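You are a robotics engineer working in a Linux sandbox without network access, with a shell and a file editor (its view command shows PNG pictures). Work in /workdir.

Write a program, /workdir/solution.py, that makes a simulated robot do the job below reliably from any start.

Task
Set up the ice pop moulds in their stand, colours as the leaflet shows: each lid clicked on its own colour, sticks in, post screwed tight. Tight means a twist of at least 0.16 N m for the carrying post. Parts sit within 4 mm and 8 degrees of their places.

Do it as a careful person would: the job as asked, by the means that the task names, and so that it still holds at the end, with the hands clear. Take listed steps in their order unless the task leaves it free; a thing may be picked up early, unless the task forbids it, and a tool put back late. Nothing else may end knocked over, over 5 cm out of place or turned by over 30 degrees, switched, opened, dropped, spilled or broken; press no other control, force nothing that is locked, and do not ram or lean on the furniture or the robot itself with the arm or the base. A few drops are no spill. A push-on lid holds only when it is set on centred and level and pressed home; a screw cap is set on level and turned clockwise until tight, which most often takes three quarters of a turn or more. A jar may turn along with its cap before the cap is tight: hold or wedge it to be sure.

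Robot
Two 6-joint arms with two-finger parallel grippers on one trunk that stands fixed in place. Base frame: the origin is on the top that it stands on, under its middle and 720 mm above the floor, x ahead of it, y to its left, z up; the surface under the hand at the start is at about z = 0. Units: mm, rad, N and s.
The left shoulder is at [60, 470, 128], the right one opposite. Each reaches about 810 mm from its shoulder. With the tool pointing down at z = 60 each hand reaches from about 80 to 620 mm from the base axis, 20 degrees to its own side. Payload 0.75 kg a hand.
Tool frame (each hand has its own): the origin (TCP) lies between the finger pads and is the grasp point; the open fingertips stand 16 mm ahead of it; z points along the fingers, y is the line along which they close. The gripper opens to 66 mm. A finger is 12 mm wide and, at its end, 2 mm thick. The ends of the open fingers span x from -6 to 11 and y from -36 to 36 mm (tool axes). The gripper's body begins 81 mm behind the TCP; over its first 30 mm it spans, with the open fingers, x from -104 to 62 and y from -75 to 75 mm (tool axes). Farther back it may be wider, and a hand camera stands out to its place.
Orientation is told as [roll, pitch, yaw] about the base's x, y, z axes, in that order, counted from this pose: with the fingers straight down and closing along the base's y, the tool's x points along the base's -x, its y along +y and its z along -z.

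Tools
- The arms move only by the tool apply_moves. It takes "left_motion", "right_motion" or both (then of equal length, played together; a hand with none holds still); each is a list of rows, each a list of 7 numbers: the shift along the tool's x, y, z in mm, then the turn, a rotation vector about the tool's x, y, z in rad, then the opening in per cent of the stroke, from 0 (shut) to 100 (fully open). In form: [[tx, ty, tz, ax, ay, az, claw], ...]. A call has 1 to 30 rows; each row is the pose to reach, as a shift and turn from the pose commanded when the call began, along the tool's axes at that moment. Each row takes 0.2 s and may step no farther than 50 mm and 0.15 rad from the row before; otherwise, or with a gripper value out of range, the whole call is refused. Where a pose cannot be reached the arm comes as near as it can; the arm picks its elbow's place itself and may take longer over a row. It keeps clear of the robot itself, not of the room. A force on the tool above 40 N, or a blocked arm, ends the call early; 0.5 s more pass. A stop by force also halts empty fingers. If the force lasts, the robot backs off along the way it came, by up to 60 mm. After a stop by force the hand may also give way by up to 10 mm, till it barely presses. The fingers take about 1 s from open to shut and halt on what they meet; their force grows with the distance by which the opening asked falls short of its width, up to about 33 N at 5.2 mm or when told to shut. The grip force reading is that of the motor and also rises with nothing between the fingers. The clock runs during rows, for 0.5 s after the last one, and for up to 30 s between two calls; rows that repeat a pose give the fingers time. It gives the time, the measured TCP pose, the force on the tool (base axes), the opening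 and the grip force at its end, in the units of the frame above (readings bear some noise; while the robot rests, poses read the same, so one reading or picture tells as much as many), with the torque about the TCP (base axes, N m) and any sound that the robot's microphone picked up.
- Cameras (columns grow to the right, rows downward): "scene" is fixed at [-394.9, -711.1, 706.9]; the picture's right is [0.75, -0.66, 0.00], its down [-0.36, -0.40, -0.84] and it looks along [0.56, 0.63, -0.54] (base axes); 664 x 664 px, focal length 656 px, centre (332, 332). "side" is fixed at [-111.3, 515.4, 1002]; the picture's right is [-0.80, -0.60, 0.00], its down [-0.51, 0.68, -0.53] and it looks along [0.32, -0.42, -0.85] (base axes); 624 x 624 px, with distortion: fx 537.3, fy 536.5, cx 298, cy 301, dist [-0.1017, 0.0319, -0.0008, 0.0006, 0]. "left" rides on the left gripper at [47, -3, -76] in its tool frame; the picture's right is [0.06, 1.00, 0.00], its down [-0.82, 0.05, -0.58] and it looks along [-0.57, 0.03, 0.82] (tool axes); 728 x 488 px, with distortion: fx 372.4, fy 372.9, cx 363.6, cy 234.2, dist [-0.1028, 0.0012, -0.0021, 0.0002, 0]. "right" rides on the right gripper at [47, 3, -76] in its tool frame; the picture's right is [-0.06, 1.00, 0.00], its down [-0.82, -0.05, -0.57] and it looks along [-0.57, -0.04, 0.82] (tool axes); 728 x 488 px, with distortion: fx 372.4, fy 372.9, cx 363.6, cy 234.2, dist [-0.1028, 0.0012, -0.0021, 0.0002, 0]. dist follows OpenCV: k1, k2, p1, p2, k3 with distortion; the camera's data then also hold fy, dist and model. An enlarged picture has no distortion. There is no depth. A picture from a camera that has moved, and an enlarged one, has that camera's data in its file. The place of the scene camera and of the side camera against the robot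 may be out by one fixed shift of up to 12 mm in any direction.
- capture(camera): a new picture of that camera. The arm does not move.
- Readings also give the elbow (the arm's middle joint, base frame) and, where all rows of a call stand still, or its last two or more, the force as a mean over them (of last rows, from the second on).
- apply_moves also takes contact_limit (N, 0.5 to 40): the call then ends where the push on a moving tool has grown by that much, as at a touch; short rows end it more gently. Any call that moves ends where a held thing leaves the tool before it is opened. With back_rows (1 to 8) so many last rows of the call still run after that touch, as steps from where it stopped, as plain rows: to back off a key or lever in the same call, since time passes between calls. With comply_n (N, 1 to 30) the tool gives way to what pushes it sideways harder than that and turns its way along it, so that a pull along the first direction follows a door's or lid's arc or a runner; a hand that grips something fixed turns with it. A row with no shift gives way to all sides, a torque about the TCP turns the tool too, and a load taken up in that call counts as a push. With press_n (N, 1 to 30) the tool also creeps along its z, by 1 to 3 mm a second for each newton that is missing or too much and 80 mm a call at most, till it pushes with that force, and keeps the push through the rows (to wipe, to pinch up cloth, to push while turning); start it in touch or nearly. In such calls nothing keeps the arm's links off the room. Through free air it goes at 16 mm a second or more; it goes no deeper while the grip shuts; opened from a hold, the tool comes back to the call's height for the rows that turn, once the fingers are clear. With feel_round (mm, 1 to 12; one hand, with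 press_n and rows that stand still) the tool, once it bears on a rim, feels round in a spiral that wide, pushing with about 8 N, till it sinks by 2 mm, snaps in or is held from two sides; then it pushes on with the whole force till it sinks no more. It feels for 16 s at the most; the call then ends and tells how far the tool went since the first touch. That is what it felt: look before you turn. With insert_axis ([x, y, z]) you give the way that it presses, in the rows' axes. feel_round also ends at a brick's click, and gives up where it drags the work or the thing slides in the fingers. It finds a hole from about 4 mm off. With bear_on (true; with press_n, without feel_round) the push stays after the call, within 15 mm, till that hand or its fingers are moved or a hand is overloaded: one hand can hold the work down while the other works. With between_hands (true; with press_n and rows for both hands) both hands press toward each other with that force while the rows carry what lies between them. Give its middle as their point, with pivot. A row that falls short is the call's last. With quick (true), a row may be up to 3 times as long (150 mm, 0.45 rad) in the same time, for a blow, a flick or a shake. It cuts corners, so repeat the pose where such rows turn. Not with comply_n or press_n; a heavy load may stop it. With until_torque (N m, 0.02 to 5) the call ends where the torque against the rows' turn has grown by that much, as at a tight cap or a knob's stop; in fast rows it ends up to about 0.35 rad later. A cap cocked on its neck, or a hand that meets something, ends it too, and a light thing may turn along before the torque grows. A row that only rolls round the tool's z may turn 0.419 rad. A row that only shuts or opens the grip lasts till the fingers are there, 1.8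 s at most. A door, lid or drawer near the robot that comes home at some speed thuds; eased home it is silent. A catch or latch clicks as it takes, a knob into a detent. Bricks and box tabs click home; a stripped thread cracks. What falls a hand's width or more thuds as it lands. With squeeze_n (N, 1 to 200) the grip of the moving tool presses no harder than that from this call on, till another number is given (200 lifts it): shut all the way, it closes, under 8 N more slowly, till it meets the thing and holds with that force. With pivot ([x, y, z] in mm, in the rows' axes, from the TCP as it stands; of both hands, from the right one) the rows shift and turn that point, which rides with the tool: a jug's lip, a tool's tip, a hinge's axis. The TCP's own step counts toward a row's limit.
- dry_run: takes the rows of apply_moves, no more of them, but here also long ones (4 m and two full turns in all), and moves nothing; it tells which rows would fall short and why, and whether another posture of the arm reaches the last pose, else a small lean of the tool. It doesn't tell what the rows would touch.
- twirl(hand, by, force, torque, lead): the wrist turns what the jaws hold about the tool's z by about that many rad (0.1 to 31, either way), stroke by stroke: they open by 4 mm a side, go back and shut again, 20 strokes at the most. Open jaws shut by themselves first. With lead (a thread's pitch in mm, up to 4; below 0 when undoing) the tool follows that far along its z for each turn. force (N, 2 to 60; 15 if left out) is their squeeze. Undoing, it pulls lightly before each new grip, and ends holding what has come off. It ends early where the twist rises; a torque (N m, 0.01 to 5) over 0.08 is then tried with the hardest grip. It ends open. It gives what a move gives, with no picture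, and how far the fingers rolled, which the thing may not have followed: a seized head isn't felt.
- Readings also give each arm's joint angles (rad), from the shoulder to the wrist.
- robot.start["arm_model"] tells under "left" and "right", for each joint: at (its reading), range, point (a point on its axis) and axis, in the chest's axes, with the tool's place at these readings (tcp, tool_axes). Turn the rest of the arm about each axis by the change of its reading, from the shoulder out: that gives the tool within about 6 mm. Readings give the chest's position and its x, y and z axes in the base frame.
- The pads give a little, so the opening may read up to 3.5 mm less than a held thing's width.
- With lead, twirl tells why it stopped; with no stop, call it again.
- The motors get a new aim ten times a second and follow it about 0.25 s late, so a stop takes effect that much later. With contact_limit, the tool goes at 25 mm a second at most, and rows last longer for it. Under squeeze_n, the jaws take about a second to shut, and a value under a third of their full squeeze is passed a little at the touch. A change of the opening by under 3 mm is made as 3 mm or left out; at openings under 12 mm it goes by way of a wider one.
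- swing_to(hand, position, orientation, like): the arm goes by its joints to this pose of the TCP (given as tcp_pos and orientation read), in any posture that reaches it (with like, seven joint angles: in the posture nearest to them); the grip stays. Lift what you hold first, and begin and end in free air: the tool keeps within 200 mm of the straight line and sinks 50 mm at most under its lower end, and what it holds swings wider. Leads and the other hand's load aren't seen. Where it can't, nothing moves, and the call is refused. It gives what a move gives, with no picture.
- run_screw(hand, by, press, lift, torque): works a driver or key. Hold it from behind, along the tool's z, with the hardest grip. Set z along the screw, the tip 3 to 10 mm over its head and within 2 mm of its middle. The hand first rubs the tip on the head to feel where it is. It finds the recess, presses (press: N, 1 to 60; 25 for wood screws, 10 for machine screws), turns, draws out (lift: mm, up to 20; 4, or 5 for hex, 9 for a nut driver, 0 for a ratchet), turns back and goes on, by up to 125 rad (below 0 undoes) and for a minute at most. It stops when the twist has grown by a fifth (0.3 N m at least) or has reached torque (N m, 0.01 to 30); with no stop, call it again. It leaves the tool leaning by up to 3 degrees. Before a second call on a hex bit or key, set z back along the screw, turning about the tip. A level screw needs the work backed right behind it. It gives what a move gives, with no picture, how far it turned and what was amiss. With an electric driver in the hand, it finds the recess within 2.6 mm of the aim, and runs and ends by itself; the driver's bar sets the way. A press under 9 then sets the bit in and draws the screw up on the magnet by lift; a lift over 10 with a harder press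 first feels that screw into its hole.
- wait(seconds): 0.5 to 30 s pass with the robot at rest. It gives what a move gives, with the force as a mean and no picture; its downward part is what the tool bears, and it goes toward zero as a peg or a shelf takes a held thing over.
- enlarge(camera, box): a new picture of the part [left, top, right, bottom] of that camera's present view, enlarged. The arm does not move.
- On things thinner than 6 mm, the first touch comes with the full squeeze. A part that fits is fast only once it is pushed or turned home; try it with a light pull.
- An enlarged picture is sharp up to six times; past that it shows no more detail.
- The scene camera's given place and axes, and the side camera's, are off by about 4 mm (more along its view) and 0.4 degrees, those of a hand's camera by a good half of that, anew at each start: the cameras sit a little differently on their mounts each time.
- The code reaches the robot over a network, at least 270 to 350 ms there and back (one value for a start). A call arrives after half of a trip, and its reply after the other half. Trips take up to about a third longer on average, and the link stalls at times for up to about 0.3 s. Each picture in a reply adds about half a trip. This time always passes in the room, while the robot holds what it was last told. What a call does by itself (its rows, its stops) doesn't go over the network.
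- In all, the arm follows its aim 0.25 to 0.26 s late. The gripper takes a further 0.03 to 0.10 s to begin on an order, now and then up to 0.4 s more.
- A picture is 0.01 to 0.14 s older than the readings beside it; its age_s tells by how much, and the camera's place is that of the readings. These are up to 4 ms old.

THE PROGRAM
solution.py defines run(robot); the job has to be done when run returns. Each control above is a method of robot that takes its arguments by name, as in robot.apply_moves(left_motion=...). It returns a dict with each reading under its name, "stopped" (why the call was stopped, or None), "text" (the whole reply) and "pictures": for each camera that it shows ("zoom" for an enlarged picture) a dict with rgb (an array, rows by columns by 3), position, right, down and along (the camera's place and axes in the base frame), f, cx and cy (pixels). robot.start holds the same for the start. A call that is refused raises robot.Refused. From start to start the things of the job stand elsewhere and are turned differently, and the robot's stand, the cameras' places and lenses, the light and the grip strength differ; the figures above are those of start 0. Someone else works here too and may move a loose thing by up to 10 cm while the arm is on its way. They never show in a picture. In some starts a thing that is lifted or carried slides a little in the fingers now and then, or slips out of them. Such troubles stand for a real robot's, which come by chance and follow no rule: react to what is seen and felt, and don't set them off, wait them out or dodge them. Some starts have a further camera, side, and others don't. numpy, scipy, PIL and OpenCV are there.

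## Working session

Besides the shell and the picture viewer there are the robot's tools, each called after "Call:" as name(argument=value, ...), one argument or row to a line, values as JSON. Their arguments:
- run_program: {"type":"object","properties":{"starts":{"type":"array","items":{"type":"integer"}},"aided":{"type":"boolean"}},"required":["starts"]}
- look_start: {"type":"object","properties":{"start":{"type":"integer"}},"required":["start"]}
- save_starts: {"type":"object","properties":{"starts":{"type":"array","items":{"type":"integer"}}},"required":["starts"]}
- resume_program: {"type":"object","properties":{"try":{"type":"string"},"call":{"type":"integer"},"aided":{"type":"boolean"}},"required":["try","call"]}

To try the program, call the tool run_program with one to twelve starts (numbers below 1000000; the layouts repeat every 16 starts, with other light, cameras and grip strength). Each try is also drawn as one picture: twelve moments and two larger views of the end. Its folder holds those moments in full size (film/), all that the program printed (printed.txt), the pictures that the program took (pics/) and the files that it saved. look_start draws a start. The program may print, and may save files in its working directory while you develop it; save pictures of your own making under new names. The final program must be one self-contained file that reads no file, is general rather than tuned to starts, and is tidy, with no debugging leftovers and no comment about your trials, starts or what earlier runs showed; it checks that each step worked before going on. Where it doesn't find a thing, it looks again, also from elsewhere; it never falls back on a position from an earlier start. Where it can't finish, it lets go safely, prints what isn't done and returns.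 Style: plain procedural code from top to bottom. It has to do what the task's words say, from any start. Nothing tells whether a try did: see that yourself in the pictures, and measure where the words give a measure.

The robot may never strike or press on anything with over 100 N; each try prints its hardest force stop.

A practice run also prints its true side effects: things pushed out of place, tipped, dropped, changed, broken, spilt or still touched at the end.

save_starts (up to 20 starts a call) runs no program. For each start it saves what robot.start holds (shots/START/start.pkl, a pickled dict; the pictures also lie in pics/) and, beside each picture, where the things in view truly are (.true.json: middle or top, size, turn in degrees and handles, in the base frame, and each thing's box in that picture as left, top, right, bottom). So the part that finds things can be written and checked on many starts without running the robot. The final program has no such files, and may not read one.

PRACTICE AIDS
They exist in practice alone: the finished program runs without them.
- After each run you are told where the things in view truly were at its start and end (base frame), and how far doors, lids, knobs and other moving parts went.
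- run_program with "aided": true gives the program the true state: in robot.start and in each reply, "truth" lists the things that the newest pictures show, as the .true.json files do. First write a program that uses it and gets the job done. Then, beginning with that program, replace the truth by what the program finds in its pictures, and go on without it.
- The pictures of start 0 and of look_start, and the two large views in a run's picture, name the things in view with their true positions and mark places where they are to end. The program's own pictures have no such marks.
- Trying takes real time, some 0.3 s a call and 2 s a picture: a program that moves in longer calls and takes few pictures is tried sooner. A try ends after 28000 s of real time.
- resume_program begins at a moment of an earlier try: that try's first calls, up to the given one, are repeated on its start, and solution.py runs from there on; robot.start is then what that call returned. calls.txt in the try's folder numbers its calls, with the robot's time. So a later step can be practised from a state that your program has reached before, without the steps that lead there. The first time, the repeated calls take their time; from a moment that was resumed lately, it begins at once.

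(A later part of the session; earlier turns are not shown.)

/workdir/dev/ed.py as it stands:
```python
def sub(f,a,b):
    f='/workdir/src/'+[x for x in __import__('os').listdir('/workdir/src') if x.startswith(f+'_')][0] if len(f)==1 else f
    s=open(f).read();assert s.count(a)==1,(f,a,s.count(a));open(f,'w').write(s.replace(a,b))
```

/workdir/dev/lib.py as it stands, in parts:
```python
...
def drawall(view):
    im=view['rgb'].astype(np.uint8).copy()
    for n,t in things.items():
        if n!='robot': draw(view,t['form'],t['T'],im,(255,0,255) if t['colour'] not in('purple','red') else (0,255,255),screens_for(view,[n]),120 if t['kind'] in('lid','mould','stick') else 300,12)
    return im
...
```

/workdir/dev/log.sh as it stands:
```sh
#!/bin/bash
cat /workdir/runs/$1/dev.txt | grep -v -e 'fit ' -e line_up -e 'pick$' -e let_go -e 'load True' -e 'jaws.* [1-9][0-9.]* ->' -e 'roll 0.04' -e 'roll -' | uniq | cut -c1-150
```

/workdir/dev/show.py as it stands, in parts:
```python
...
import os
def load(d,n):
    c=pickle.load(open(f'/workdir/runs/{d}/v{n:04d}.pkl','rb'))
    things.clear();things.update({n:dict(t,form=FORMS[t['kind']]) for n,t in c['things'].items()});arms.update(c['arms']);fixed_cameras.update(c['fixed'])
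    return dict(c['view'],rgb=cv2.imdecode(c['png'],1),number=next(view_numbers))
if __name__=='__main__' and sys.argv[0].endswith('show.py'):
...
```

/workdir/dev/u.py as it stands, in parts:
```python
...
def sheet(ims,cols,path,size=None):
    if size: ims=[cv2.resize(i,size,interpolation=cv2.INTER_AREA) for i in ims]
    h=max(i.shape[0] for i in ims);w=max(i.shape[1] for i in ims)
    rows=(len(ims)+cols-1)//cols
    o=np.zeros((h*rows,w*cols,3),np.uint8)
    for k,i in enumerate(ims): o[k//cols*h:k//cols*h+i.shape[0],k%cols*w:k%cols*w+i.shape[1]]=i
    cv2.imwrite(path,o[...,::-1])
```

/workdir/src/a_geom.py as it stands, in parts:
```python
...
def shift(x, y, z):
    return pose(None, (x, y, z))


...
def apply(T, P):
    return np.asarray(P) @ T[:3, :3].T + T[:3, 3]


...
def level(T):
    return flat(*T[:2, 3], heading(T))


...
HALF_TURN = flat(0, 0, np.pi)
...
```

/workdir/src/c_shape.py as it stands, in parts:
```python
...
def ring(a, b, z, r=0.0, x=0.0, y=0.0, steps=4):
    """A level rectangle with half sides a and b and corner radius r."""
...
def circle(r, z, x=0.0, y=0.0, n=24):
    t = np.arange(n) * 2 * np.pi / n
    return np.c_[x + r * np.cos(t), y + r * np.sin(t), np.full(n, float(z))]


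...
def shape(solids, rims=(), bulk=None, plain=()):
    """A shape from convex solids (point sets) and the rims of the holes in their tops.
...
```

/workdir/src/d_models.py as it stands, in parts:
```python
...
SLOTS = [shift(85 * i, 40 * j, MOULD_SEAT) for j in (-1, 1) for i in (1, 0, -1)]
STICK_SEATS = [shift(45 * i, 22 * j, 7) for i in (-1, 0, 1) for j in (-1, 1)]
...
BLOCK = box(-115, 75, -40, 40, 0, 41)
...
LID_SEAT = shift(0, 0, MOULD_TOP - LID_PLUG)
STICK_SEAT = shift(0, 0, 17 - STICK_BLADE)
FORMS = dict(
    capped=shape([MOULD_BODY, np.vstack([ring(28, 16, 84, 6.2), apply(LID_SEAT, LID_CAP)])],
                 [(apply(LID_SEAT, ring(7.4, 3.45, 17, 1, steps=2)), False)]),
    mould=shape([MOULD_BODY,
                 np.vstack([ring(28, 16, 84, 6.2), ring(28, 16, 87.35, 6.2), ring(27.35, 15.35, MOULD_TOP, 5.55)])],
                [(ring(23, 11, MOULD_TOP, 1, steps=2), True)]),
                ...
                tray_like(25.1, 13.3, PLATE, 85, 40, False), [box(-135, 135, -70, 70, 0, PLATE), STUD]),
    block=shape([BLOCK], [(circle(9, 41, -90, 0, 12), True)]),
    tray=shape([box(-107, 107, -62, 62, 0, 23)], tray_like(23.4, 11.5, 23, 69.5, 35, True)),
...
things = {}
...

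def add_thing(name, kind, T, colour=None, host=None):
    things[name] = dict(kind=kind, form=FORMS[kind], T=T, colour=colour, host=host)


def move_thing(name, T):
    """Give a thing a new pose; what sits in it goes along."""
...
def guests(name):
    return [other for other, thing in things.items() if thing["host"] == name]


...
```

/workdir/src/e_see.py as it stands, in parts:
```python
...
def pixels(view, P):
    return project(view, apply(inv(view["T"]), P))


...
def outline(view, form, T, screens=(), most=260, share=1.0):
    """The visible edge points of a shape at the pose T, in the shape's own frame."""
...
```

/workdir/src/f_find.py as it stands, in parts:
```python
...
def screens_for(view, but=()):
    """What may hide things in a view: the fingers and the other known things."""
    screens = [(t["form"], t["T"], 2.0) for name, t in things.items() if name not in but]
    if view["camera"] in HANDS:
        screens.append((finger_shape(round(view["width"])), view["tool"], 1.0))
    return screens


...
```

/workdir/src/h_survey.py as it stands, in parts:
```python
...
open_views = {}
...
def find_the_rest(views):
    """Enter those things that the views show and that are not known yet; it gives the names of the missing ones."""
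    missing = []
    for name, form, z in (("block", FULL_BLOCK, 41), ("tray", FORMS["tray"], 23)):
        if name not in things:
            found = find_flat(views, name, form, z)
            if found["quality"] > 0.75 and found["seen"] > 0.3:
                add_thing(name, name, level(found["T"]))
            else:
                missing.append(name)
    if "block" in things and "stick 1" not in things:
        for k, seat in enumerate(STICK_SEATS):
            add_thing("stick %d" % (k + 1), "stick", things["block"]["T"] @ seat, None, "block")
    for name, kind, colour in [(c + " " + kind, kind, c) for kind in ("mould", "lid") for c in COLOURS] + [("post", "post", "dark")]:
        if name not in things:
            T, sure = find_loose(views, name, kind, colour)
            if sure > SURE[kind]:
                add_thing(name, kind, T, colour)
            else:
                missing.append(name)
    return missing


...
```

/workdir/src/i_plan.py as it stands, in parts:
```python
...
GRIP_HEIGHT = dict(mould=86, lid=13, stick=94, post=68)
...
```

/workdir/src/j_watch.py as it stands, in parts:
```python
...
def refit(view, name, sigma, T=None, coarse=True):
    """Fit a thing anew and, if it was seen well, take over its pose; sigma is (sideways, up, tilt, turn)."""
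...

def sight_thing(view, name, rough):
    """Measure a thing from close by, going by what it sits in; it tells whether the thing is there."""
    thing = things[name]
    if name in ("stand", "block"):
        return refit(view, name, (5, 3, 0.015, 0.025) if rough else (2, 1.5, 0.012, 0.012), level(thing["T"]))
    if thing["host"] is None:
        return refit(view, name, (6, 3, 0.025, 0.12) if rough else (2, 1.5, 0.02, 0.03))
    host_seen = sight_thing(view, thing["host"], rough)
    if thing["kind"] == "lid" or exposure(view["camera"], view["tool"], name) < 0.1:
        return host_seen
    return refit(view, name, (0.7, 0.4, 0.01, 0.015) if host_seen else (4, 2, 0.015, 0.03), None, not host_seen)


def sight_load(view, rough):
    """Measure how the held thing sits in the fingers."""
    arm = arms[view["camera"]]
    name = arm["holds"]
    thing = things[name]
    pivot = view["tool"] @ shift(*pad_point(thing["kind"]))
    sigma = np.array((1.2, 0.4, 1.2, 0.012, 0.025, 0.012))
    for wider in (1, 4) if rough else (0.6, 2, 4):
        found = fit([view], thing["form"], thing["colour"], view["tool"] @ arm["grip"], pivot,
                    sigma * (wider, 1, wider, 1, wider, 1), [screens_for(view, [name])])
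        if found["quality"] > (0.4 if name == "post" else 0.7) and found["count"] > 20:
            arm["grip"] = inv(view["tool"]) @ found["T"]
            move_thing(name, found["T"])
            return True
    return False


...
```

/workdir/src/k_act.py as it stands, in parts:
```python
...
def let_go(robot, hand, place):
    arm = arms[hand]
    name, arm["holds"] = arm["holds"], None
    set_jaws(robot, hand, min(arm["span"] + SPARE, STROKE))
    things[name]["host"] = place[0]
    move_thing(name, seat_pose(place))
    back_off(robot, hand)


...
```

Call:
resume_program(
  try="023_start0",
  call=525,
)

```text
start 0: the program ran to its end; ended at 2341 s after 386 calls; force stops 0; side effects: none; picture: runs/024_start0/film.png
truly, at the start (base frame, mm): red mould middle [398.0, 266.0, 44.0], turned -159.0 degrees; pop stick middle [248.0, -193.0, 61.0], turned -90.0 degrees; orange mould middle [404.0, 80.0, 44.0], turned 138.0 degrees; pop stick middle [247.0, -238.0, 61.0], turned -90.0 degrees; yellow mould middle [124.0, 104.0, 44.0], turned 21.0 degrees; pop stick middle [247.0, -283.0, 61.0], turned -90.0 degrees; green mould middle [42.0, 201.0, 44.0], turned -144.0 degrees; pop stick middle [204.0, -192.0, 61.0], turned -90.0 degrees; blue mould middle [167.0, 277.0, 44.0], turned -99.0 degrees; pop stick middle [203.0, -237.0, 61.0], turned -90.0 degrees; purple mould middle [478.0, 407.0, 44.0], turned -164.0 degrees; pop stick middle [203.0, -282.0, 61.0], turned -90.0 degrees; red lid middle [87.0, -20.0, 9.0], turned -76.0 degrees; orange lid middle [459.0, -351.0, 9.0], turned -86.0 degrees; yellow lid middle [407.0, -13.0, 9.0], turned 176.0 degrees; green lid middle [476.0, -250.0, 9.0], turned -59.0 degrees
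truly, at the end (base frame, mm): red mould middle [315.0, 155.0, 52.0], turned -90.0 degrees; pop stick middle [235.0, 155.0, 94.0], turned 91.0 degrees; orange mould middle [315.0, 69.0, 52.0], turned -89.0 degrees; pop stick middle [234.0, 70.0, 94.0], turned 90.0 degrees; yellow mould middle [316.0, -14.0, 52.0], turned -90.0 degrees; pop stick middle [234.0, -14.0, 94.0], turned -90.0 degrees; green mould middle [235.0, 155.0, 52.0], turned -90.0 degrees; pop stick middle [316.0, 156.0, 94.0], turned 91.0 degrees; blue mould middle [234.0, 70.0, 52.0], turned -90.0 degrees; pop stick middle [315.0, 70.0, 94.0], turned -90.0 degrees; purple mould middle [234.0, -14.0, 52.0], turned 90.0 degrees; pop stick middle [316.0, -15.0, 94.0], turned -89.0 degrees; red lid middle [315.0, 155.0, 98.0], turned -89.0 degrees; orange lid middle [315.0, 69.0, 98.0], turned 91.0 degrees; yellow lid middle [316.0, -14.0, 98.0], turned -90.0 degrees; green lid middle [235.0, 155.0, 98.0], turned -90.0 degrees
the purple mould is not where it was
the stick 1 did not go in
the stick 3 is not where it was
the orange lid is not where it was
the blue lid is not where it was
the stick 6 did not go in
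```

```bash
cd /workdir; dev/log.sh 024_start0 | head -130
```

```text
[535 1366]   settle [-0.  -0.3 -0.4] F [ 8.7 15.9  4.7]
[535 1366]   before (315.9,-9.4,125.6|-90.8 t179.2)
[536 1370]   !! apply_moves None {'heard': 'snap'}
[537 1371]   press 24 (315.4,-9.7,121.3|-91.1 t177.8) F [1.7, 4.1, 29.2]
[538 1373] click True
[538 1373] plan purple lid (-1.1,-124.8,-6.9|3.8 t0.9) 0.9 right y-10 purple mould (235.2,-13.7,90.0|89.5 t0.9)
[546 1396]   settle [-0.2 -0.3  0.2] F [0.5 1.8 1.1]
[547 1398]   jaws right 0 -> 30.9 32.9
[552 1413] find_holder_again
[557 1430] FAILED in put the purple mould is not where it was
[557 1430] plan purple lid (264.9,-540.5,244.2|-0.2 t11.3) 0.8 right y-11 purple mould (233.6,-12.4,95.1|89.5 t2.6)
[564 1453]   settle [-0.5 -0.1 -0.5] F [-0.2 -1.4 -3.4]
[567 1459]   settle [0.2 0.2 0.2] F [1.7 4.1 1. ]
[568 1461]   lower 1 -> 1.0 True F [-1.1 -2.9 -3. ]
[568 1461]   before (234.5,-15.0,116.3|-90.5 t169.2)
[569 1464]   !! apply_moves None {'heard': 'snap'}
[570 1466]   press 22 (234.8,-14.0,112.6|-90.9 t166.9) F [-1.0, -4.9, 26.8]
[573 1469] CHECKPOINT brought purple lid real 253s
[573 1469] plan orange lid (453.0,-354.0,-1.8|93.6 t0.7) 2.6 right y0 None (110.0,-90.0,0.0|0.0 t0.0)
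[580 1489]   settle [ 0.5  0.1 -0.1] F [8.6 3.1 0. ]
[581 1491]   jaws right 0 -> 30.9 33.2
[587 1508]   settle [-0.4 -0.3 -0.4] F [-0.8  3.6 -0.6]
[591 1514]   settle [-0.1  0.3 -0.3] F [ 1.2  4.7 -0.8]
[592 1516]   lower -1 -> -1.3 True F [-1.2 -7.9 -3.7]
[595 1519] plan orange lid (109.8,-90.6,-3.3|0.2 t0.1) 1.1 left x-5 orange mould (315.0,66.8,89.5|-90.8 t0.5)
[605 1548]   settle [ 0.   0.4 -0.7] F [-0.5 -1.2 -1.2]
[606 1552]   jaws left 0 -> 54.9 32.8
[615 1578]   settle [-0.  -0.2  0.3] F [ 4.5 -7.3  1.4]
[619 1584]   settle [-0.1  0.2  1. ] F [-3.   5.6 -3.9]
[620 1586]   lower 1 -> 1.7 True F [-2.3  3.4 -3.2]
[620 1586]   before (313.7,67.5,115.0|-0.0 t175.1)
[621 1590]   !! apply_moves None {'heard': 'snap'}
[622 1591]   press 22 (314.2,67.3,111.5|0.0 t175.8) F [1.8, -2.0, 28.5]
[625 1594] CHECKPOINT brought orange lid real 342s
[625 1594] plan stick 1 (200.5,-193.8,7.0|-91.1 t0.0) 1.5 right x0 purple lid (235.1,-16.4,38.7|-91.6 t0.4)
[633 1618]   settle [0.2 0.3 0.4] F [ 0.9 -0.9 -2.3]
[634 1621]   jaws right 0 -> 18.9 32.7
[639 1634]   settle [ 0.3 -0.4  0. ] F [2.1 6.  2.3]
[641 1637]   settle [-0.1 -0.5 -0.1] F [1.  4.2 0.7]
[642 1639]   lower 57.0 -> 66.4 False F [ 4.  10.4 11. ]
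[643 1642] FAILED in put the stick 1 did not go in
[643 1642] plan stick 1 (232.1,-14.2,127.9|-92.1 t1.6) 1.5 right x-0 purple lid (232.3,-15.1,38.7|-92.2 t1.5)
[646 1648]   settle [0.5 0.4 0.7] F [-1.1 -2.4 -3.6]
[650 1654]   settle [-0.1 -0.5 -0.2] F [ 0.4 -2.  -2.5]
[651 1656]   lower 57.0 -> 57.8 True F [ 6.3 16.8  6.5]
[652 1660]   lower 0 -> 0.9 True F [ 6.3 17.2  7.6]
[655 1664] plan stick 1 (234.4,-14.8,39.0|-92.2 t0.2) 0.0 left y-5 red lid (315.0,152.0,40.4|89.5 t1.3)
[664 1692]   settle [-0.6 -0.3  0.2] F [ 2.7 -9.   2.9]
[665 1694]   jaws left 0 -> 6.9 33.0
[672 1714]   settle [ 0.1 -0.6 -0.2] F [ 4.5 -7.   3.5]
[675 1719]   settle [ 0.3  0.3 -0.1] F [ 1.2 -2.4 -0.4]
[676 1721]   lower 57.0 -> 56.7 True F [ 2.5 -2.  -0.6]
[677 1724]   lower 0 -> 0.1 True F [ 3.5 -4.3  0.4]
[680 1728] CHECKPOINT brought stick 1 real 432s
[680 1728] plan stick 2 (243.9,-195.1,6.8|-91.1 t0.5) 1.6 right x0 purple lid (232.3,-18.7,38.0|89.3 t2.9)
[689 1756]   settle [-0.1 -0.4 -0.5] F [-1.1 -2.6 -3.9]
[690 1757]   jaws right 0 -> 18.9 33.1
[696 1774]   settle [ 0.2  0.2 -0. ] F [ 6.1 12.7  6.5]
[698 1778]   settle [-0.1  0.6  0.4] F [-0.8 -3.  -4. ]
[699 1780]   lower 57.0 -> 57.5 True F [ 0.  -0.8 -2.4]
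[700 1784]   lower 0 -> 2.4 True F [-0.7 -0.5 -0.4]
[703 1787] plan stick 2 (233.6,-15.1,38.4|88.9 t0.7) 0.0 left y-5 green lid (237.5,154.2,40.3|88.4 t1.3)
[711 1813]   settle [ 0.2 -0.1  0.2] F [-0.8  3.7 -4.6]
[712 1815]   jaws left 0 -> 6.9 33.0
[718 1830]   settle [0.5 0.1 0.2] F [ 0.7 -1.8 -0.5]
[721 1835]   settle [ 0.4 -0.5  0.1] F [ 1.2 -3.6  1.8]
[722 1837]   lower 57.0 -> 58.8 True F [-1.   1.1 -0.5]
[723 1840]   lower 0 -> 2.3 True F [ 2.  -5.5  5.7]
[726 1844] CHECKPOINT brought stick 2 real 514s
[726 1844] plan stick 3 (198.4,-239.3,7.2|-91.0 t0.4) 1.7 right x0 purple lid (233.6,-17.5,37.6|89.2 t1.4)
[731 1861] find_holder_again
[733 1866] FAILED in pick the stick 3 is not where it was
[733 1866] plan stick 3 (198.3,-238.2,6.9|-91.1 t0.5) 1.7 right x0 purple lid (233.6,-17.5,37.6|89.2 t1.4)
[737 1875]   settle [-0.2  0.  -1.1] F [-1.6 -1.2 -3.7]
[738 1878]   jaws right 0 -> 18.9 33.3
[744 1896]   settle [ 0.6 -0.1 -0.8] F [ 4.4 14.5  4.9]
[746 1899]   settle [-0.2 -0.1 -0.2] F [ 0.3  2.2 -1.3]
[747 1901]   lower 57.0 -> 58.1 True F [-2.7 -9.1 -5.7]
[748 1905]   lower 0 -> 0.9 True F [-1.3 -5.6 -3.5]
[751 1909] plan stick 3 (235.3,-15.8,38.6|88.7 t0.2) 0.1 left x5 orange lid (315.1,68.0,39.2|-90.3 t0.9)
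[762 1942]   settle [ 0.5 -0.2  0.3] F [ 2.1 -7.9  0.8]
[763 1944]   jaws left 0 -> 18.9 33.0
[770 1972] find_holder_again
[775 1991] FAILED in put the orange lid is not where it was
[775 1991] plan stick 3 (274.8,540.9,169.6|-90.0 t4.3) 0.0 left x4 orange lid (315.5,67.2,39.9|-89.8 t1.6)
[782 2015]   settle [-0.2  0.2  0.9] F [-5.   8.2 -6.9]
[786 2021]   settle [-0.7  0.1 -2.5] F [  8.2 -12.3   4.7]
[787 2023]   lower 57.0 -> 58.2 True F [ 6.  -8.1  3.3]
[788 2027]   lower 0 -> 0.9 True F [-0.4  1.1 -2.4]
[791 2031] CHECKPOINT brought stick 3 real 650s
[791 2031] plan stick 4 (242.9,-240.0,6.4|-90.8 t0.2) 1.6 right x0 purple lid (234.2,-15.1,41.1|89.6 t0.2)
[798 2053]   settle [ 0.3 -0.6  0.2] F [ 1.8  1.4 -0.1]
[799 2056]   jaws right 0 -> 18.9 33.3
[807 2078]   settle [-0.9  1.   0.2] F [-0.6  1.2 -1.8]
[810 2082]   settle [-0.1 -0.3  0.4] F [1.2 7.8 3.1]
[811 2085]   lower 57.0 -> 56.6 True F [ 0.2 -1.  -2.5]
[812 2088]   lower 0 -> 1.3 True F [0.9 0.9 0. ]
[815 2092] plan stick 4 (234.5,-14.0,38.2|89.3 t0.2) 0.1 left x5 blue lid (235.7,69.3,38.3|89.2 t0.7)
[825 2124]   settle [-0.3 -0.4  0.2] F [ 1.2 -6.9  1.9]
[826 2125]   jaws left 0 -> 18.9 32.6
[830 2135] find_holder_again
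[836 2157] FAILED in put the blue lid is not where it was
[836 2157] plan stick 4 (273.2,540.6,168.4|-89.9 t4.4) 0.0 left x4 blue lid (235.8,67.9,38.8|89.3 t0.8)
[845 2185]   settle [-0.5 -0.3 -0.7] F [ 0.2 -2.7 -2.5]
[848 2190]   settle [0.3 0.2 0.3] F [-1.4  4.4 -4.6]
[849 2192]   lower 57.0 -> 58.4 True F [ 2.7 -7.8  3.6]
[850 2195]   lower 0 -> -0.5 True F [ 2.2 -7.2  2.1]
[853 2198] CHECKPOINT brought stick 4 real 782s
[853 2198] plan stick 5 (197.7,-283.9,7.0|-91.0 t0.1) 0.0 right y5 yellow lid (315.7,-15.9,42.6|-90.9 t0.4)
[861 2223]   settle [ 0.   0.5 -1. ] F [ 3.   3.7 -0.4]
[862 2226]   jaws right 0 -> 6.9 33.0
[867 2240]   settle [-0.2 -0.8  0.1] F [ 7.2 11.3  5.8]
[871 2246]   settle [-0.7 -0.4 -0.1] F [3.6 6.6 0.2]
[872 2248]   lower 57.0 -> 56.9 True F [10.2 16.9  8.6]
[873 2252]   lower 0 -> 2.4 True F [-1.5 -2.4 -1.3]
[876 2256] CHECKPOINT brought stick 5 real 821s
[876 2256] plan stick 6 (241.6,-283.9,6.5|-91.0 t0.2) 0.0 right x0 purple lid (232.8,-15.3,38.8|89.7 t0.5)
[882 2271]   settle [-0.3 -0.1 -0. ] F [-1.3 -1.3 -2.1]
[883 2274]   jaws right 0 -> 18.9 32.9
[889 2292]   settle [ 0.2 -0.   1.5] F [-2.2 -7.2 -5. ]
[893 2300]   settle [0.7 2.3 1.4] F [2.1 6.1 1.7]
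[894 2302]   lower 57.0 -> 67.2 False F [ 3.6 11.4 13.5]
[895 2304] FAILED in put the stick 6 did not go in
[895 2304] plan stick 6 (233.9,-14.6,124.6|89.2 t0.2) 0.0 right x0 purple lid (233.9,-14.5,37.6|-90.9 t0.1)
[902 2324]   settle [-0.4  0.3  2. ] F [-0.9 -3.5 -2.7]
[906 2330]   settle [ 0.3  0.7 -1.1] F [ 3.3 10.9  5.2]
[907 2332]   lower 57.0 -> 57.3 True F [-0.4 -3.1 -3.7]
[908 2336]   lower 0 -> 0.8 True F [2.3 2.4 1.3]
[911 2340] CHECKPOINT brought stick 6 real 883s
```

View /workdir/runs/024_start0/film.png

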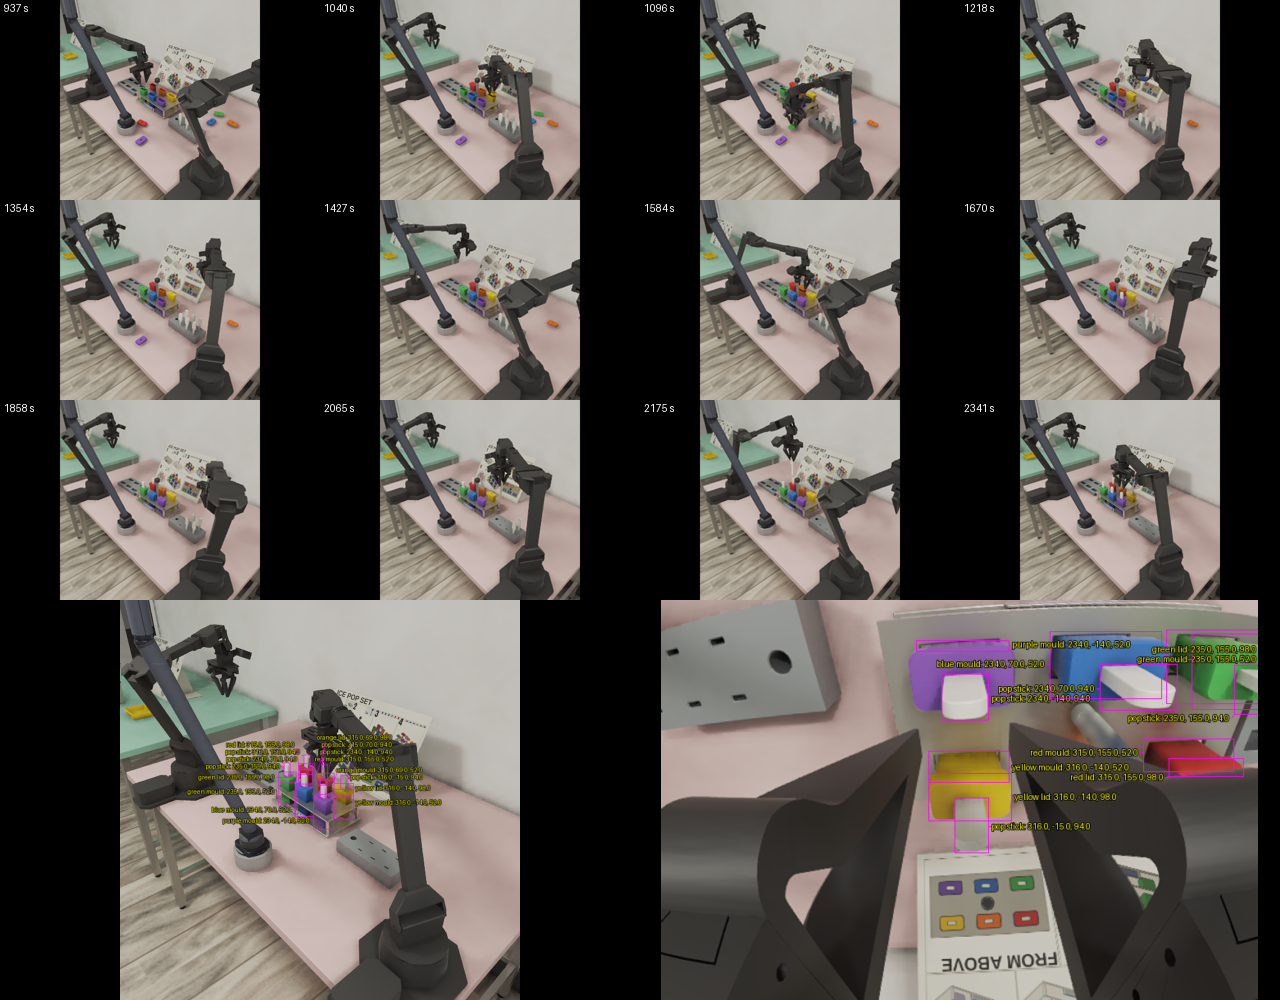

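```bash
cd /workdir; grep -E '^\[(552|638|640|731|770|830|888|890) ' runs/024_start0/dev.txt | cut -c1-150; ls runs/024_start0/v*.pkl | sed 's/.*v0//;s/.pkl//' | tr '\n' ' '; python dev/show.py 024_start0:552,640,731,770,830,888-893 -c 3 -s 0.8
```

```text
[552 1413]     fit lid q0.98 n185 seen0.81 [ 0.  -0.  -0.8] [0.4 1.1 0.1]
[552 1413]   load True [ 6.4 -0.1 25.3] axis [-11.1   0.3 -56.2]
[552 1413]     fit stand q0.86 n38 seen0.03 [ 0.5  0.  -0.3] [-0.7 -1.  -0.5]
[552 1413]     fit mould q0.49 n53 seen0.42 [ 1.2 -0.4  0.1] [-0.1  0.7  0.4]
[552 1413] find_holder_again
[638 1631]     fit stick q0.82 n85 seen0.63 [-0.5 -0.   0.7] [0.2 1.  0.1]
[638 1631]   load True [  4.4  -0.3 101. ] axis [ -0.4   0.2 -57.3]
[638 1631]     fit stand q0.93 n229 seen0.31 [-2.1  0.2  0.3] [ 0.1 -0.2 -0. ]
[638 1631]     fit capped q0.95 n105 seen0.50 [-0.   0.3 -0.4] [ 0.1  0.5 -0.3]
[640 1634]     fit stick q0.81 n83 seen0.62 [-0.1  0.   0.2] [ 0.  0. -0.]
[640 1634]   load True [  4.3  -0.4 101.2] axis [ -0.4   0.2 -57.3]
[640 1634]     fit stand q0.85 n202 seen0.24 [ 0.3 -0.2  0.4] [ 0.4  0.1 -0.3]
[640 1634]     fit capped q0.95 n108 seen0.49 [-0.3  0.1 -0.3] [-0.   0.4  0.1]
[731 1861]     fit block q0.82 n128 seen0.60 [ 6.4 -0.3 -0.6] [-0.2  0.1 -0. ]
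[731 1861]     fit stick q0.21 n16 seen0.70 [-0.8  0.6 -0. ] [ 0.2 -0.  -0.1]
[731 1861] find_holder_again
[770 1972]     fit stick q0.76 n68 seen0.58 [0.  0.1 0.3] [0.3 0.8 0. ]
[770 1972]   load True [ -3.7  -0.5 100.3] axis [  4.3   0.3 -57.1]
[770 1972]     fit stand q0.81 n150 seen0.14 [-3.4  2.4  8. ] [1.9 1.2 0.5]
[770 1972]     fit capped q0.47 n42 seen0.41 [-0.1  0.2 -0.2] [ 0.1 -0.2 -0.4]
[770 1972] find_holder_again
[830 2135]     fit stick q0.90 n81 seen0.59 [-0.4  0.   0.8] [0.1 0.7 0. ]
[830 2135]   load True [ -3.3  -0.2 100.7] axis [  4.4   0.1 -57.1]
[830 2135]     fit stand q0.73 n147 seen0.16 [1.4 1.3 7.5] [ 1.7  0.4 -0.4]
[830 2135]     fit capped q0.38 n35 seen0.43 [ 0.  -1.6 -0.1] [ 0.1 -0.   0.1]
[830 2135] find_holder_again
[888 2289]     fit stick q0.75 n77 seen0.62 [-0.6 -0.   2.9] [ 0.1  1.3 -0.1]
[888 2289]   load True [  4.6  -0.2 102.9] axis [ -0.9   0.1 -57.3]
[888 2289]     fit stand q0.93 n150 seen0.13 [2.6 1.7 2.2] [-0.8  0.8  0.1]
[888 2289]     fit capped q0.69 n79 seen0.52 [-0.3 -1.9 -0.5] [-0.1 -0.1 -0.2]
[890 2292]     fit stick q0.88 n88 seen0.62 [ 0.1  0.  -0.3] [ 0.  -1.   0.1]
[890 2292]   load True [  3.   -0.3 102.6] axis [  0.1   0.1 -57.3]
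[890 2292]     fit stand q0.93 n92 seen0.08 [ 0.  -0.4  0. ] [ 0.4  0.1 -0.4]
[890 2292]     fit capped q0.71 n82 seen0.51 [0.6 1.7 0.2] [-0.   0.1  0. ]
531 542 545 552 557 562 565 573 576 578 586 588 595 602 605 611 616 625 631 633 638 640 645 647 655 660 663 671 673 680 686 688 695 697 703 708 710 717 719 726 731 733 735 737 743 745 751 757 760 770 775 780 783 791 796 798 804 808 815 821 824 830 836 842 846 853 859 861 866 868 876 879 882 888 890 899 903 911 
```

View /workdir/v/a.png

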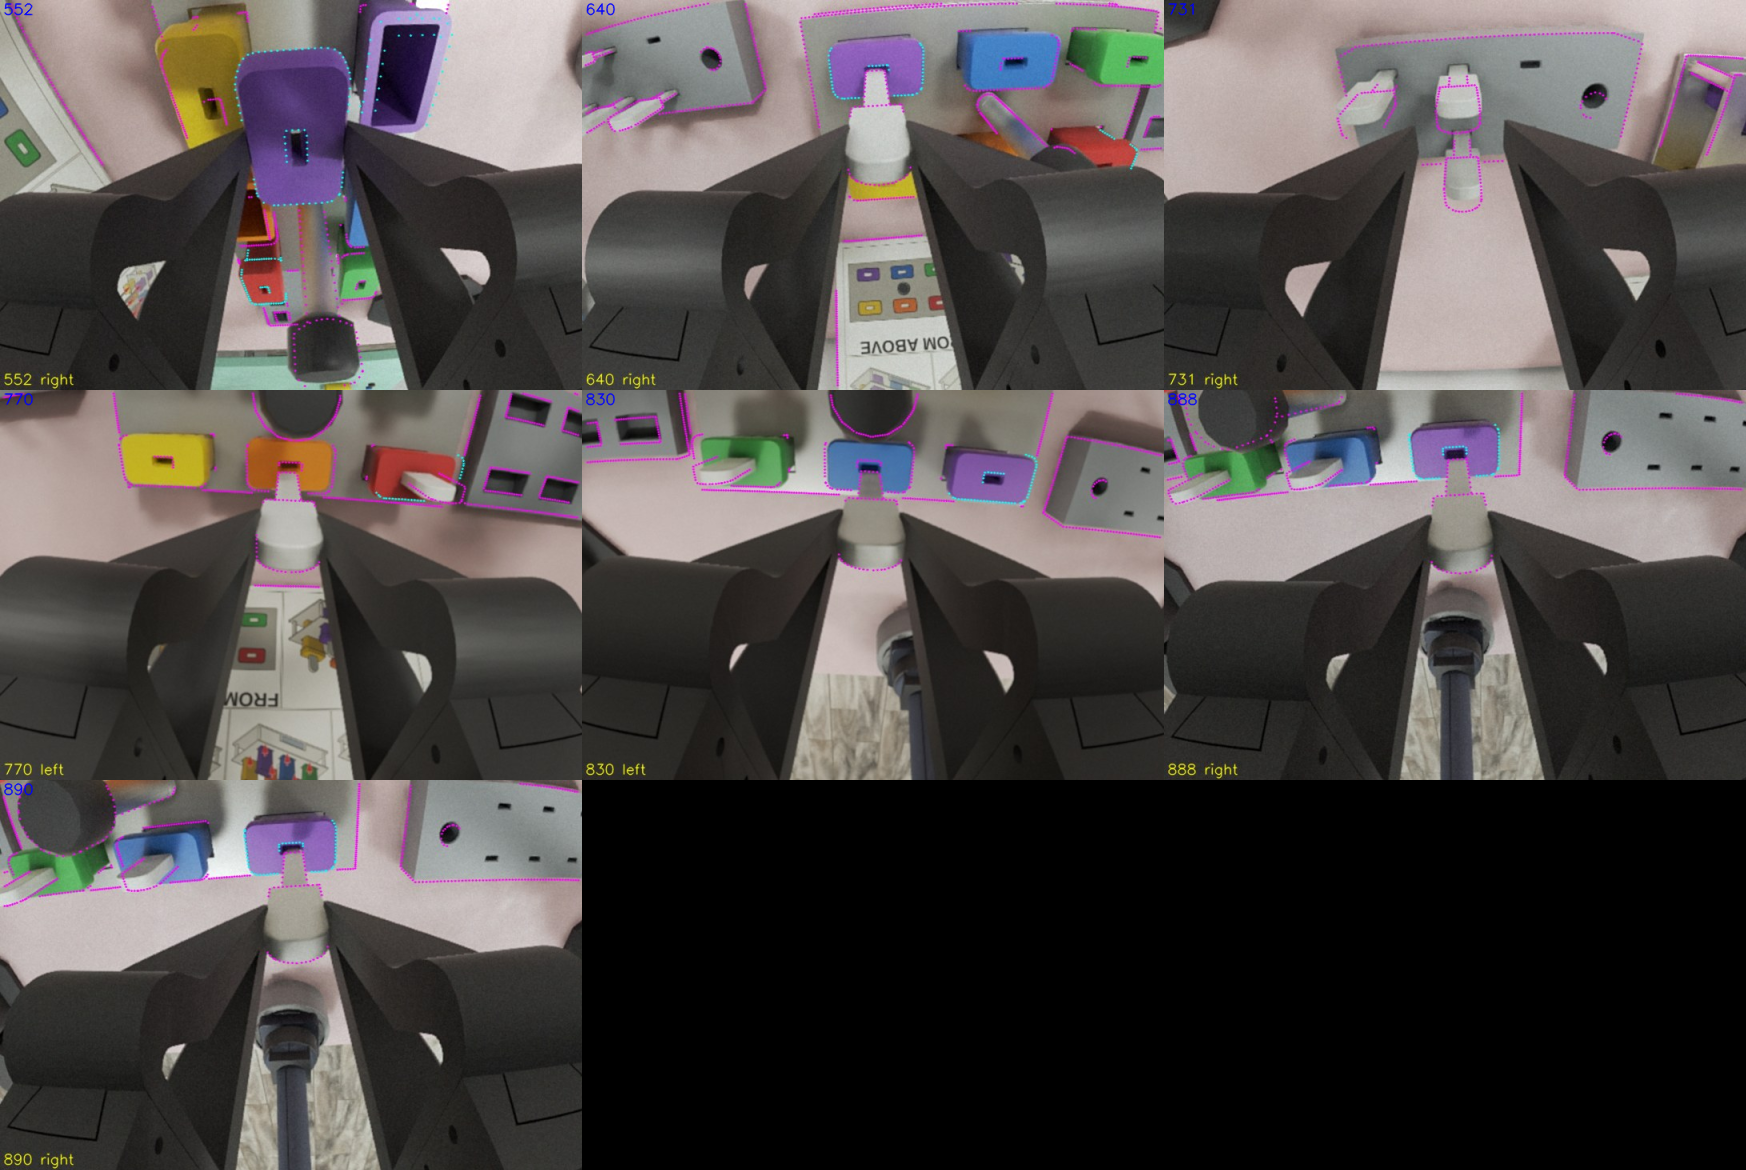

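```bash
cd /workdir; python - <<'EOF'
exec(open('dev/ed.py').read())
s=open('src/j_watch.py').read()
a=s.index('def sight_thing');b=s.index('def sight_load')
s=s[:a]+'''def sight_thing(view, name, rough):
    """Measure a thing from close by, and its holder along with it; it tells whether the thing is there."""
    thing, host = things[name], things[name]["host"]
    if name in ("stand", "block"):
        return refit(view, name, (4.5, 2, 0.012, 0.02) if rough else (2, 1.5, 0.012, 0.012), level(thing["T"]))
    if host is None:
        return refit(view, name, (6, 3, 0.025, 0.12) if rough else (2, 1.5, 0.02, 0.03))
    if thing["kind"] == "lid":
        return sight_thing(view, host, rough)
    if thing["kind"] == "post" or host not in ("stand", "block"):
        seen = sight_thing(view, host, rough)
        return seen and refit(view, name, (1.2, 0.6, 0.02, 0.03), things[host]["T"] @ thing["seat"])
    holder = level(things[host]["T"]) if rough else things[host]["T"]
    if not refit(view, name, (4, 2, 0.015, 0.03) if rough else (1.5, 1.2, 0.015, 0.025), holder @ thing["seat"]):
        return False
    found, top = thing["T"], (0, 0, GRIP_HEIGHT[thing["kind"]])
    move_thing(host, shift(*apply(found, top) - apply(holder @ thing["seat"], top)) @ holder)
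    move_thing(name, found)
    return True


'''+s[b:]
open('src/j_watch.py','w').write(s)
sub('d','''def add_thing(name, kind, T, colour=None, host=None):
    things[name] = dict(kind=kind, form=FORMS[kind], T=T, colour=colour, host=host)
''','''def add_thing(name, kind, T, colour=None, host=None):
    """Enter a thing; T is its seat in the frame of its host, if it has one."""
    things[name] = dict(kind=kind, form=FORMS[kind], T=things[host]["T"] @ T if host else T, colour=colour, host=host, seat=T)
''')
sub('d','''    block=shape([BLOCK], [(circle(9, 41, -90, 0, 12), True)]),''','''    block=shape([BLOCK], [(circle(9, 41, -90, 0, 12), True)] + [(ring(6, 2.5, 41, 0, *T[:2, 3]), True) for T in STICK_SEATS]),''')
sub('h','things["block"]["T"] @ seat, None, "block")','seat, None, "block")')
sub('k','''    things[name]["host"] = place[0]
''','''    things[name].update(host=place[0], seat=place[1])
''')
s=open('dev/show.py').read()
s=s.replace("    return dict(c['view']","    seats()\n    if not open_views: open_views.update(pickle.load(open(sorted(glob.glob(f'/workdir/runs/{d}/ck*.pkl') or glob.glob('/workdir/runs/022_start0/ck*.pkl'))[0],'rb'))['open'])\n    return dict(c['view']")
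s=s.replace("def load(d,n):","""def seats():
    for n,t in things.items():
        if t['host'] and 'seat' not in t:
            L=inv(things[t['host']]['T'])@t['T']
            c=dict(mould=SLOTS,lid=[LID_SEAT],stick=STICK_SEATS if t['host']=='block' else [STICK_SEAT],post=[level(L)@shift(0,0,64)])[t['kind']]
            t['seat']=min([S@H for S in c for H in (np.eye(4),HALF_TURN)],key=lambda S:norm(S[:3,3]-L[:3,3])+50*norm(S[:3,0]-L[:3,0]))
def load(d,n):""")
open('dev/show.py','w').write(s)
EOF
cat > dev/d8.py <<'EOF'
exec(open('/workdir/dev/show.py').read())
f0=fit
def fit(*a,**k):
    o=f0(*a,**k);print('   q%.2f n%d'%(o['quality'],o['count']),o['x'][:3].round(1),np.degrees(o['x'][3:]).round(1),end='');return o
ims=[]
for n,name in ((552,'purple mould'),(562,'purple mould'),(611,'orange mould'),(631,'stick 1'),(633,'stick 1'),(638,'purple lid'),(640,'purple lid'),(660,'stick 1'),(663,'stick 1'),(671,'red lid'),(686,'stick 2'),(731,'stick 3'),(770,'orange lid'),(830,'blue lid'),(859,'stick 5'),(879,'stick 6'),(888,'purple lid'),(890,'purple lid')):
    v=load('024_start0',n);print(n,name,end='');print(sight_thing(v,name,n not in(633,640,663,890)))
    if n in(552,731,770,686,879,660): ims.append(drawall(v)[0:260,160:580])
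sheet(ims,3,'v/a.png')
EOF
python dev/d8.py
```

```text
552 purple mould   q0.60 n103 [0.5 3.  0.1] [-0.4  0.2 -0.2]False
562 purple mould   q0.73 n82 [-1.2  0.3 -0.5] [ 0.1  0.7 -0.3]True
611 orange mould   q0.68 n86 [ 0.7  0.4 -1.5] [ 0.2 -0.   0.6]True
631 stick 1   q0.96 n69 [-1.6  0.3  0.6] [-0.4 -1.   0.2]True
633 stick 1   q0.80 n94 [-0.6 -0.9  0.1] [ 0.4 -1.  -0. ]True
638 purple lid   q0.94 n104 [-1.4  1.2 -2.2] [ 0.   1.1 -1.3]True
640 purple lid   q0.94 n107 [ 0.7  1.2 -1.9] [ 0.2  1.1 -1.3]True
660 stick 1   q0.89 n97 [ 0.1 -2.1 -4. ] [-0.3 -0.1 -0. ]   q1.00 n62 [ 0.2 -0.3  1. ] [ 0.5  0.4 -0.6]True
663 stick 1   q0.85 n94 [ 1.1  2.  -3.3] [-0.7 -0.2  0.1]   q0.94 n103 [0.5 0.  2.2] [ 1.   0.5 -0. ]True
671 red lid   q0.88 n75 [-1.8 -2.  -4. ] [-0.6  0.1  0.8]True
686 stick 2   q0.97 n70 [-1.4  1.1  0.6] [-0.4 -1.2 -0. ]True
731 stick 3   q0.99 n72 [-0.3  0.6  0.6] [-0.4 -0.9 -0.1]True
770 orange lid   q0.93 n81 [-2.  -0.2 -3.1] [-0.1  0.4  1.2]True
830 blue lid   q0.86 n69 [-1.1 -1.3 -3.5] [-0.5 -0.1 -2.9]True
859 stick 5   q1.00 n61 [0.4 1.5 1.1] [ 0.2  0.2 -0.1]True
879 stick 6   q0.86 n61 [-0.8  0.2 -0.4] [-0.6 -1.2  0.2]True
888 purple lid   q0.75 n84 [ 1.3  1.2 -1.9] [-0.  -0.5 -0.6]True
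890 purple lid   q0.70 n80 [-1.8 -1.1 -5.2] [ 0.2  0.3 -0.4]True
```

View /workdir/v/a.png

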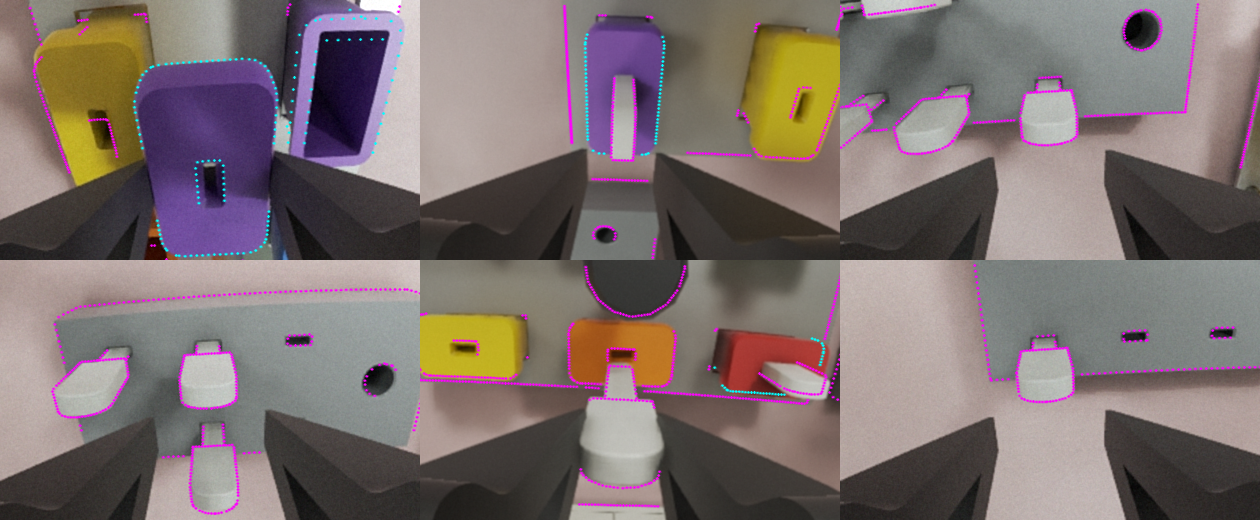

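```bash
cd /workdir; python - <<'EOF'
import json
t=json.load(open('shots/0/pics/000_side.true.json'));t=t if isinstance(t,list) else t['things']
for x in t:
    if x['name'] in('red lid','red mould') or 'stick' in x['name']: print({k:v for k,v in x.items() if k in('name','size','centre')})
EOF
cat > dev/d8.py <<'EOF'
exec(open('/workdir/dev/show.py').read())
def zs(d,n,names):
    v=load(d,n);out=[]
    S=level(things['stand']['T']);move_thing('stand',S)
    for nm,t in things.items():
        if t['host'] and t['kind']!='post': t['T']=things[t['host']]['T']@t['seat']
    for name in names:
        keep={k:t['T'] for k,t in things.items()}
        T0=things[name]['T'];top=(0,0,59 if name=='stand' else 90 if 'lid' not in name else 12)
        ok=refit(v,name,(3,4,0.012,0.03));out.append((apply(things[name]['T'],top)-apply(T0,top))[2] if ok else np.nan)
        for k,T in keep.items(): things[k]['T']=T
    return np.array(out)
for g in (1,1.5,2.2):
    @remembered
    def lab_map(view):
        a=255*(view['rgb'].astype(np.float32)/255)**g
        return cv2.transform(cv2.GaussianBlur(a,(0,0),0.8), np.array([[1 / 3, 1 / 3, 1 / 3], [1, -1, 0], [0.5, 0.5, -1]]))
    print(g)
    for d,n,names in (('024_start0',638,['stand','purple mould','blue mould']),('024_start0',655,['stand','purple mould','stick 1']),('024_start0',660,['stand','purple mould','stick 1']),('024_start0',680,['stand','red mould','stick 1']),('024_start0',726,['stand','green mould','stick 2']),('024_start0',791,['stand','orange mould','stick 3']),('024_start0',876,['stand','yellow mould','stick 5']),('023_start0',388,['stand','red mould']),('022_start0',170,['stand','yellow mould']),('022_start0',343,['stand','red mould']),('022_start0',365,['stand','green mould'])):
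        print('  ',n,zs(d,n,names).round(1),end='')
    print()
EOF
python dev/d8.py
```

```text
{'name': 'red mould', 'centre': [398.0, 266.0, 44.0], 'size': [56.0, 32.0, 88.0]}
{'name': 'pop stick', 'centre': [248.0, -193.0, 61.0], 'size': [20.0, 8.0, 108.0]}
{'name': 'pop stick', 'centre': [247.0, -238.0, 61.0], 'size': [20.0, 8.0, 108.0]}
{'name': 'pop stick', 'centre': [247.0, -283.0, 61.0], 'size': [20.0, 8.0, 108.0]}
{'name': 'pop stick', 'centre': [204.0, -192.0, 61.0], 'size': [20.0, 8.0, 108.0]}
{'name': 'pop stick', 'centre': [203.0, -237.0, 61.0], 'size': [20.0, 8.0, 108.0]}
{'name': 'pop stick', 'centre': [203.0, -282.0, 61.0], 'size': [20.0, 8.0, 108.0]}
{'name': 'red lid', 'centre': [87.0, -20.0, 9.0], 'size': [56.0, 32.0, 17.0]}
1
   638 [-0.3 -2.3 -5.2]   655 [ 1.3 -2.2  1.5]   660 [-0.3 -4.2  0.7]   680 [ 0.8 -2.5  7.3]   726 [-0.1 -4.3  3.6]   791 [ 3.5 -2.4  4.2]   876 [ 0.6 -2.2  3.6]   388 [ 1.1 -1.6]   170 [-0.2 -1.6]   343 [ 1.5 -0.5]   365 [ 0.3 -0.6]
1.5
   638 [ 0.1 -2.7 -4.9]   655 [ 0.6 -2.3  1. ]   660 [-0.4 -4.  -0.6]   680 [ 0.6 -2.2  5.4]   726 [-0.2 -4.1  1.6]   791 [ 3.4 -2.1  3. ]   876 [ 0.5 -1.8  1.1]   388 [ 1.  -1.5]   170 [-0.2 -1.3]   343 [ 1.5 -0.3]   365 [ 0.3 -0.4]
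2.2
   638 [-0.  -3.6 -4.7]   655 [ 0.5 -2.6  0.4]   660 [-0.4 -3.7 -0.6]   680 [ 0.8 -1.6  0.3]   726 [-0.3 -3.8 -0.5]   791 [ 3.3 -2.1  1.9]   876 [ 0.4 -1.5 -1.9]   388 [ 0.8 -1.4]   170 [-0.1 -1.1]   343 [ 1.5 -0. ]   365 [ 0.2 -0.2]
```

```bash
cd /workdir; cat > dev/d8.py <<'EOF'
exec(open('/workdir/dev/show.py').read())
ims=[]
for d,n,name in (('024_start0',660,'purple mould'),('024_start0',573,'purple mould'),('023_start0',388,'red mould'),('024_start0',791,'orange mould')):
    v=load(d,n);refit(v,'stand',(3,2,.01,.02),level(things['stand']['T']))
    T=things['stand']['T']@shift(0,0,0.5)@things[name]['seat']
    refit(v,name,(3,0.01,0.004,0.03),T);T=things[name]['T']
    e=outline(v,FORMS['capped'],T,screens_for(v,[name]+guests(name)),300);u=pixels(v,apply(T,e['X']))
    c=pixels(v,apply(T,(0,0,95))).astype(int);x0,y0=max(c[0]-90,0),max(c[1]-75,0)
    im=cv2.resize(v['rgb'][y0:y0+150,x0:x0+180],None,fx=4,fy=4,interpolation=cv2.INTER_CUBIC)
    for p in (u-(x0,y0)+.5)*4-.5: cv2.circle(im,(int(p[0]*16),int(p[1]*16)),16,(0,255,0),-1,cv2.LINE_AA,4)
    ims.append(im)
sheet(ims,2,'v/a.png')
EOF
python dev/d8.py
```

```text
(no output)
```

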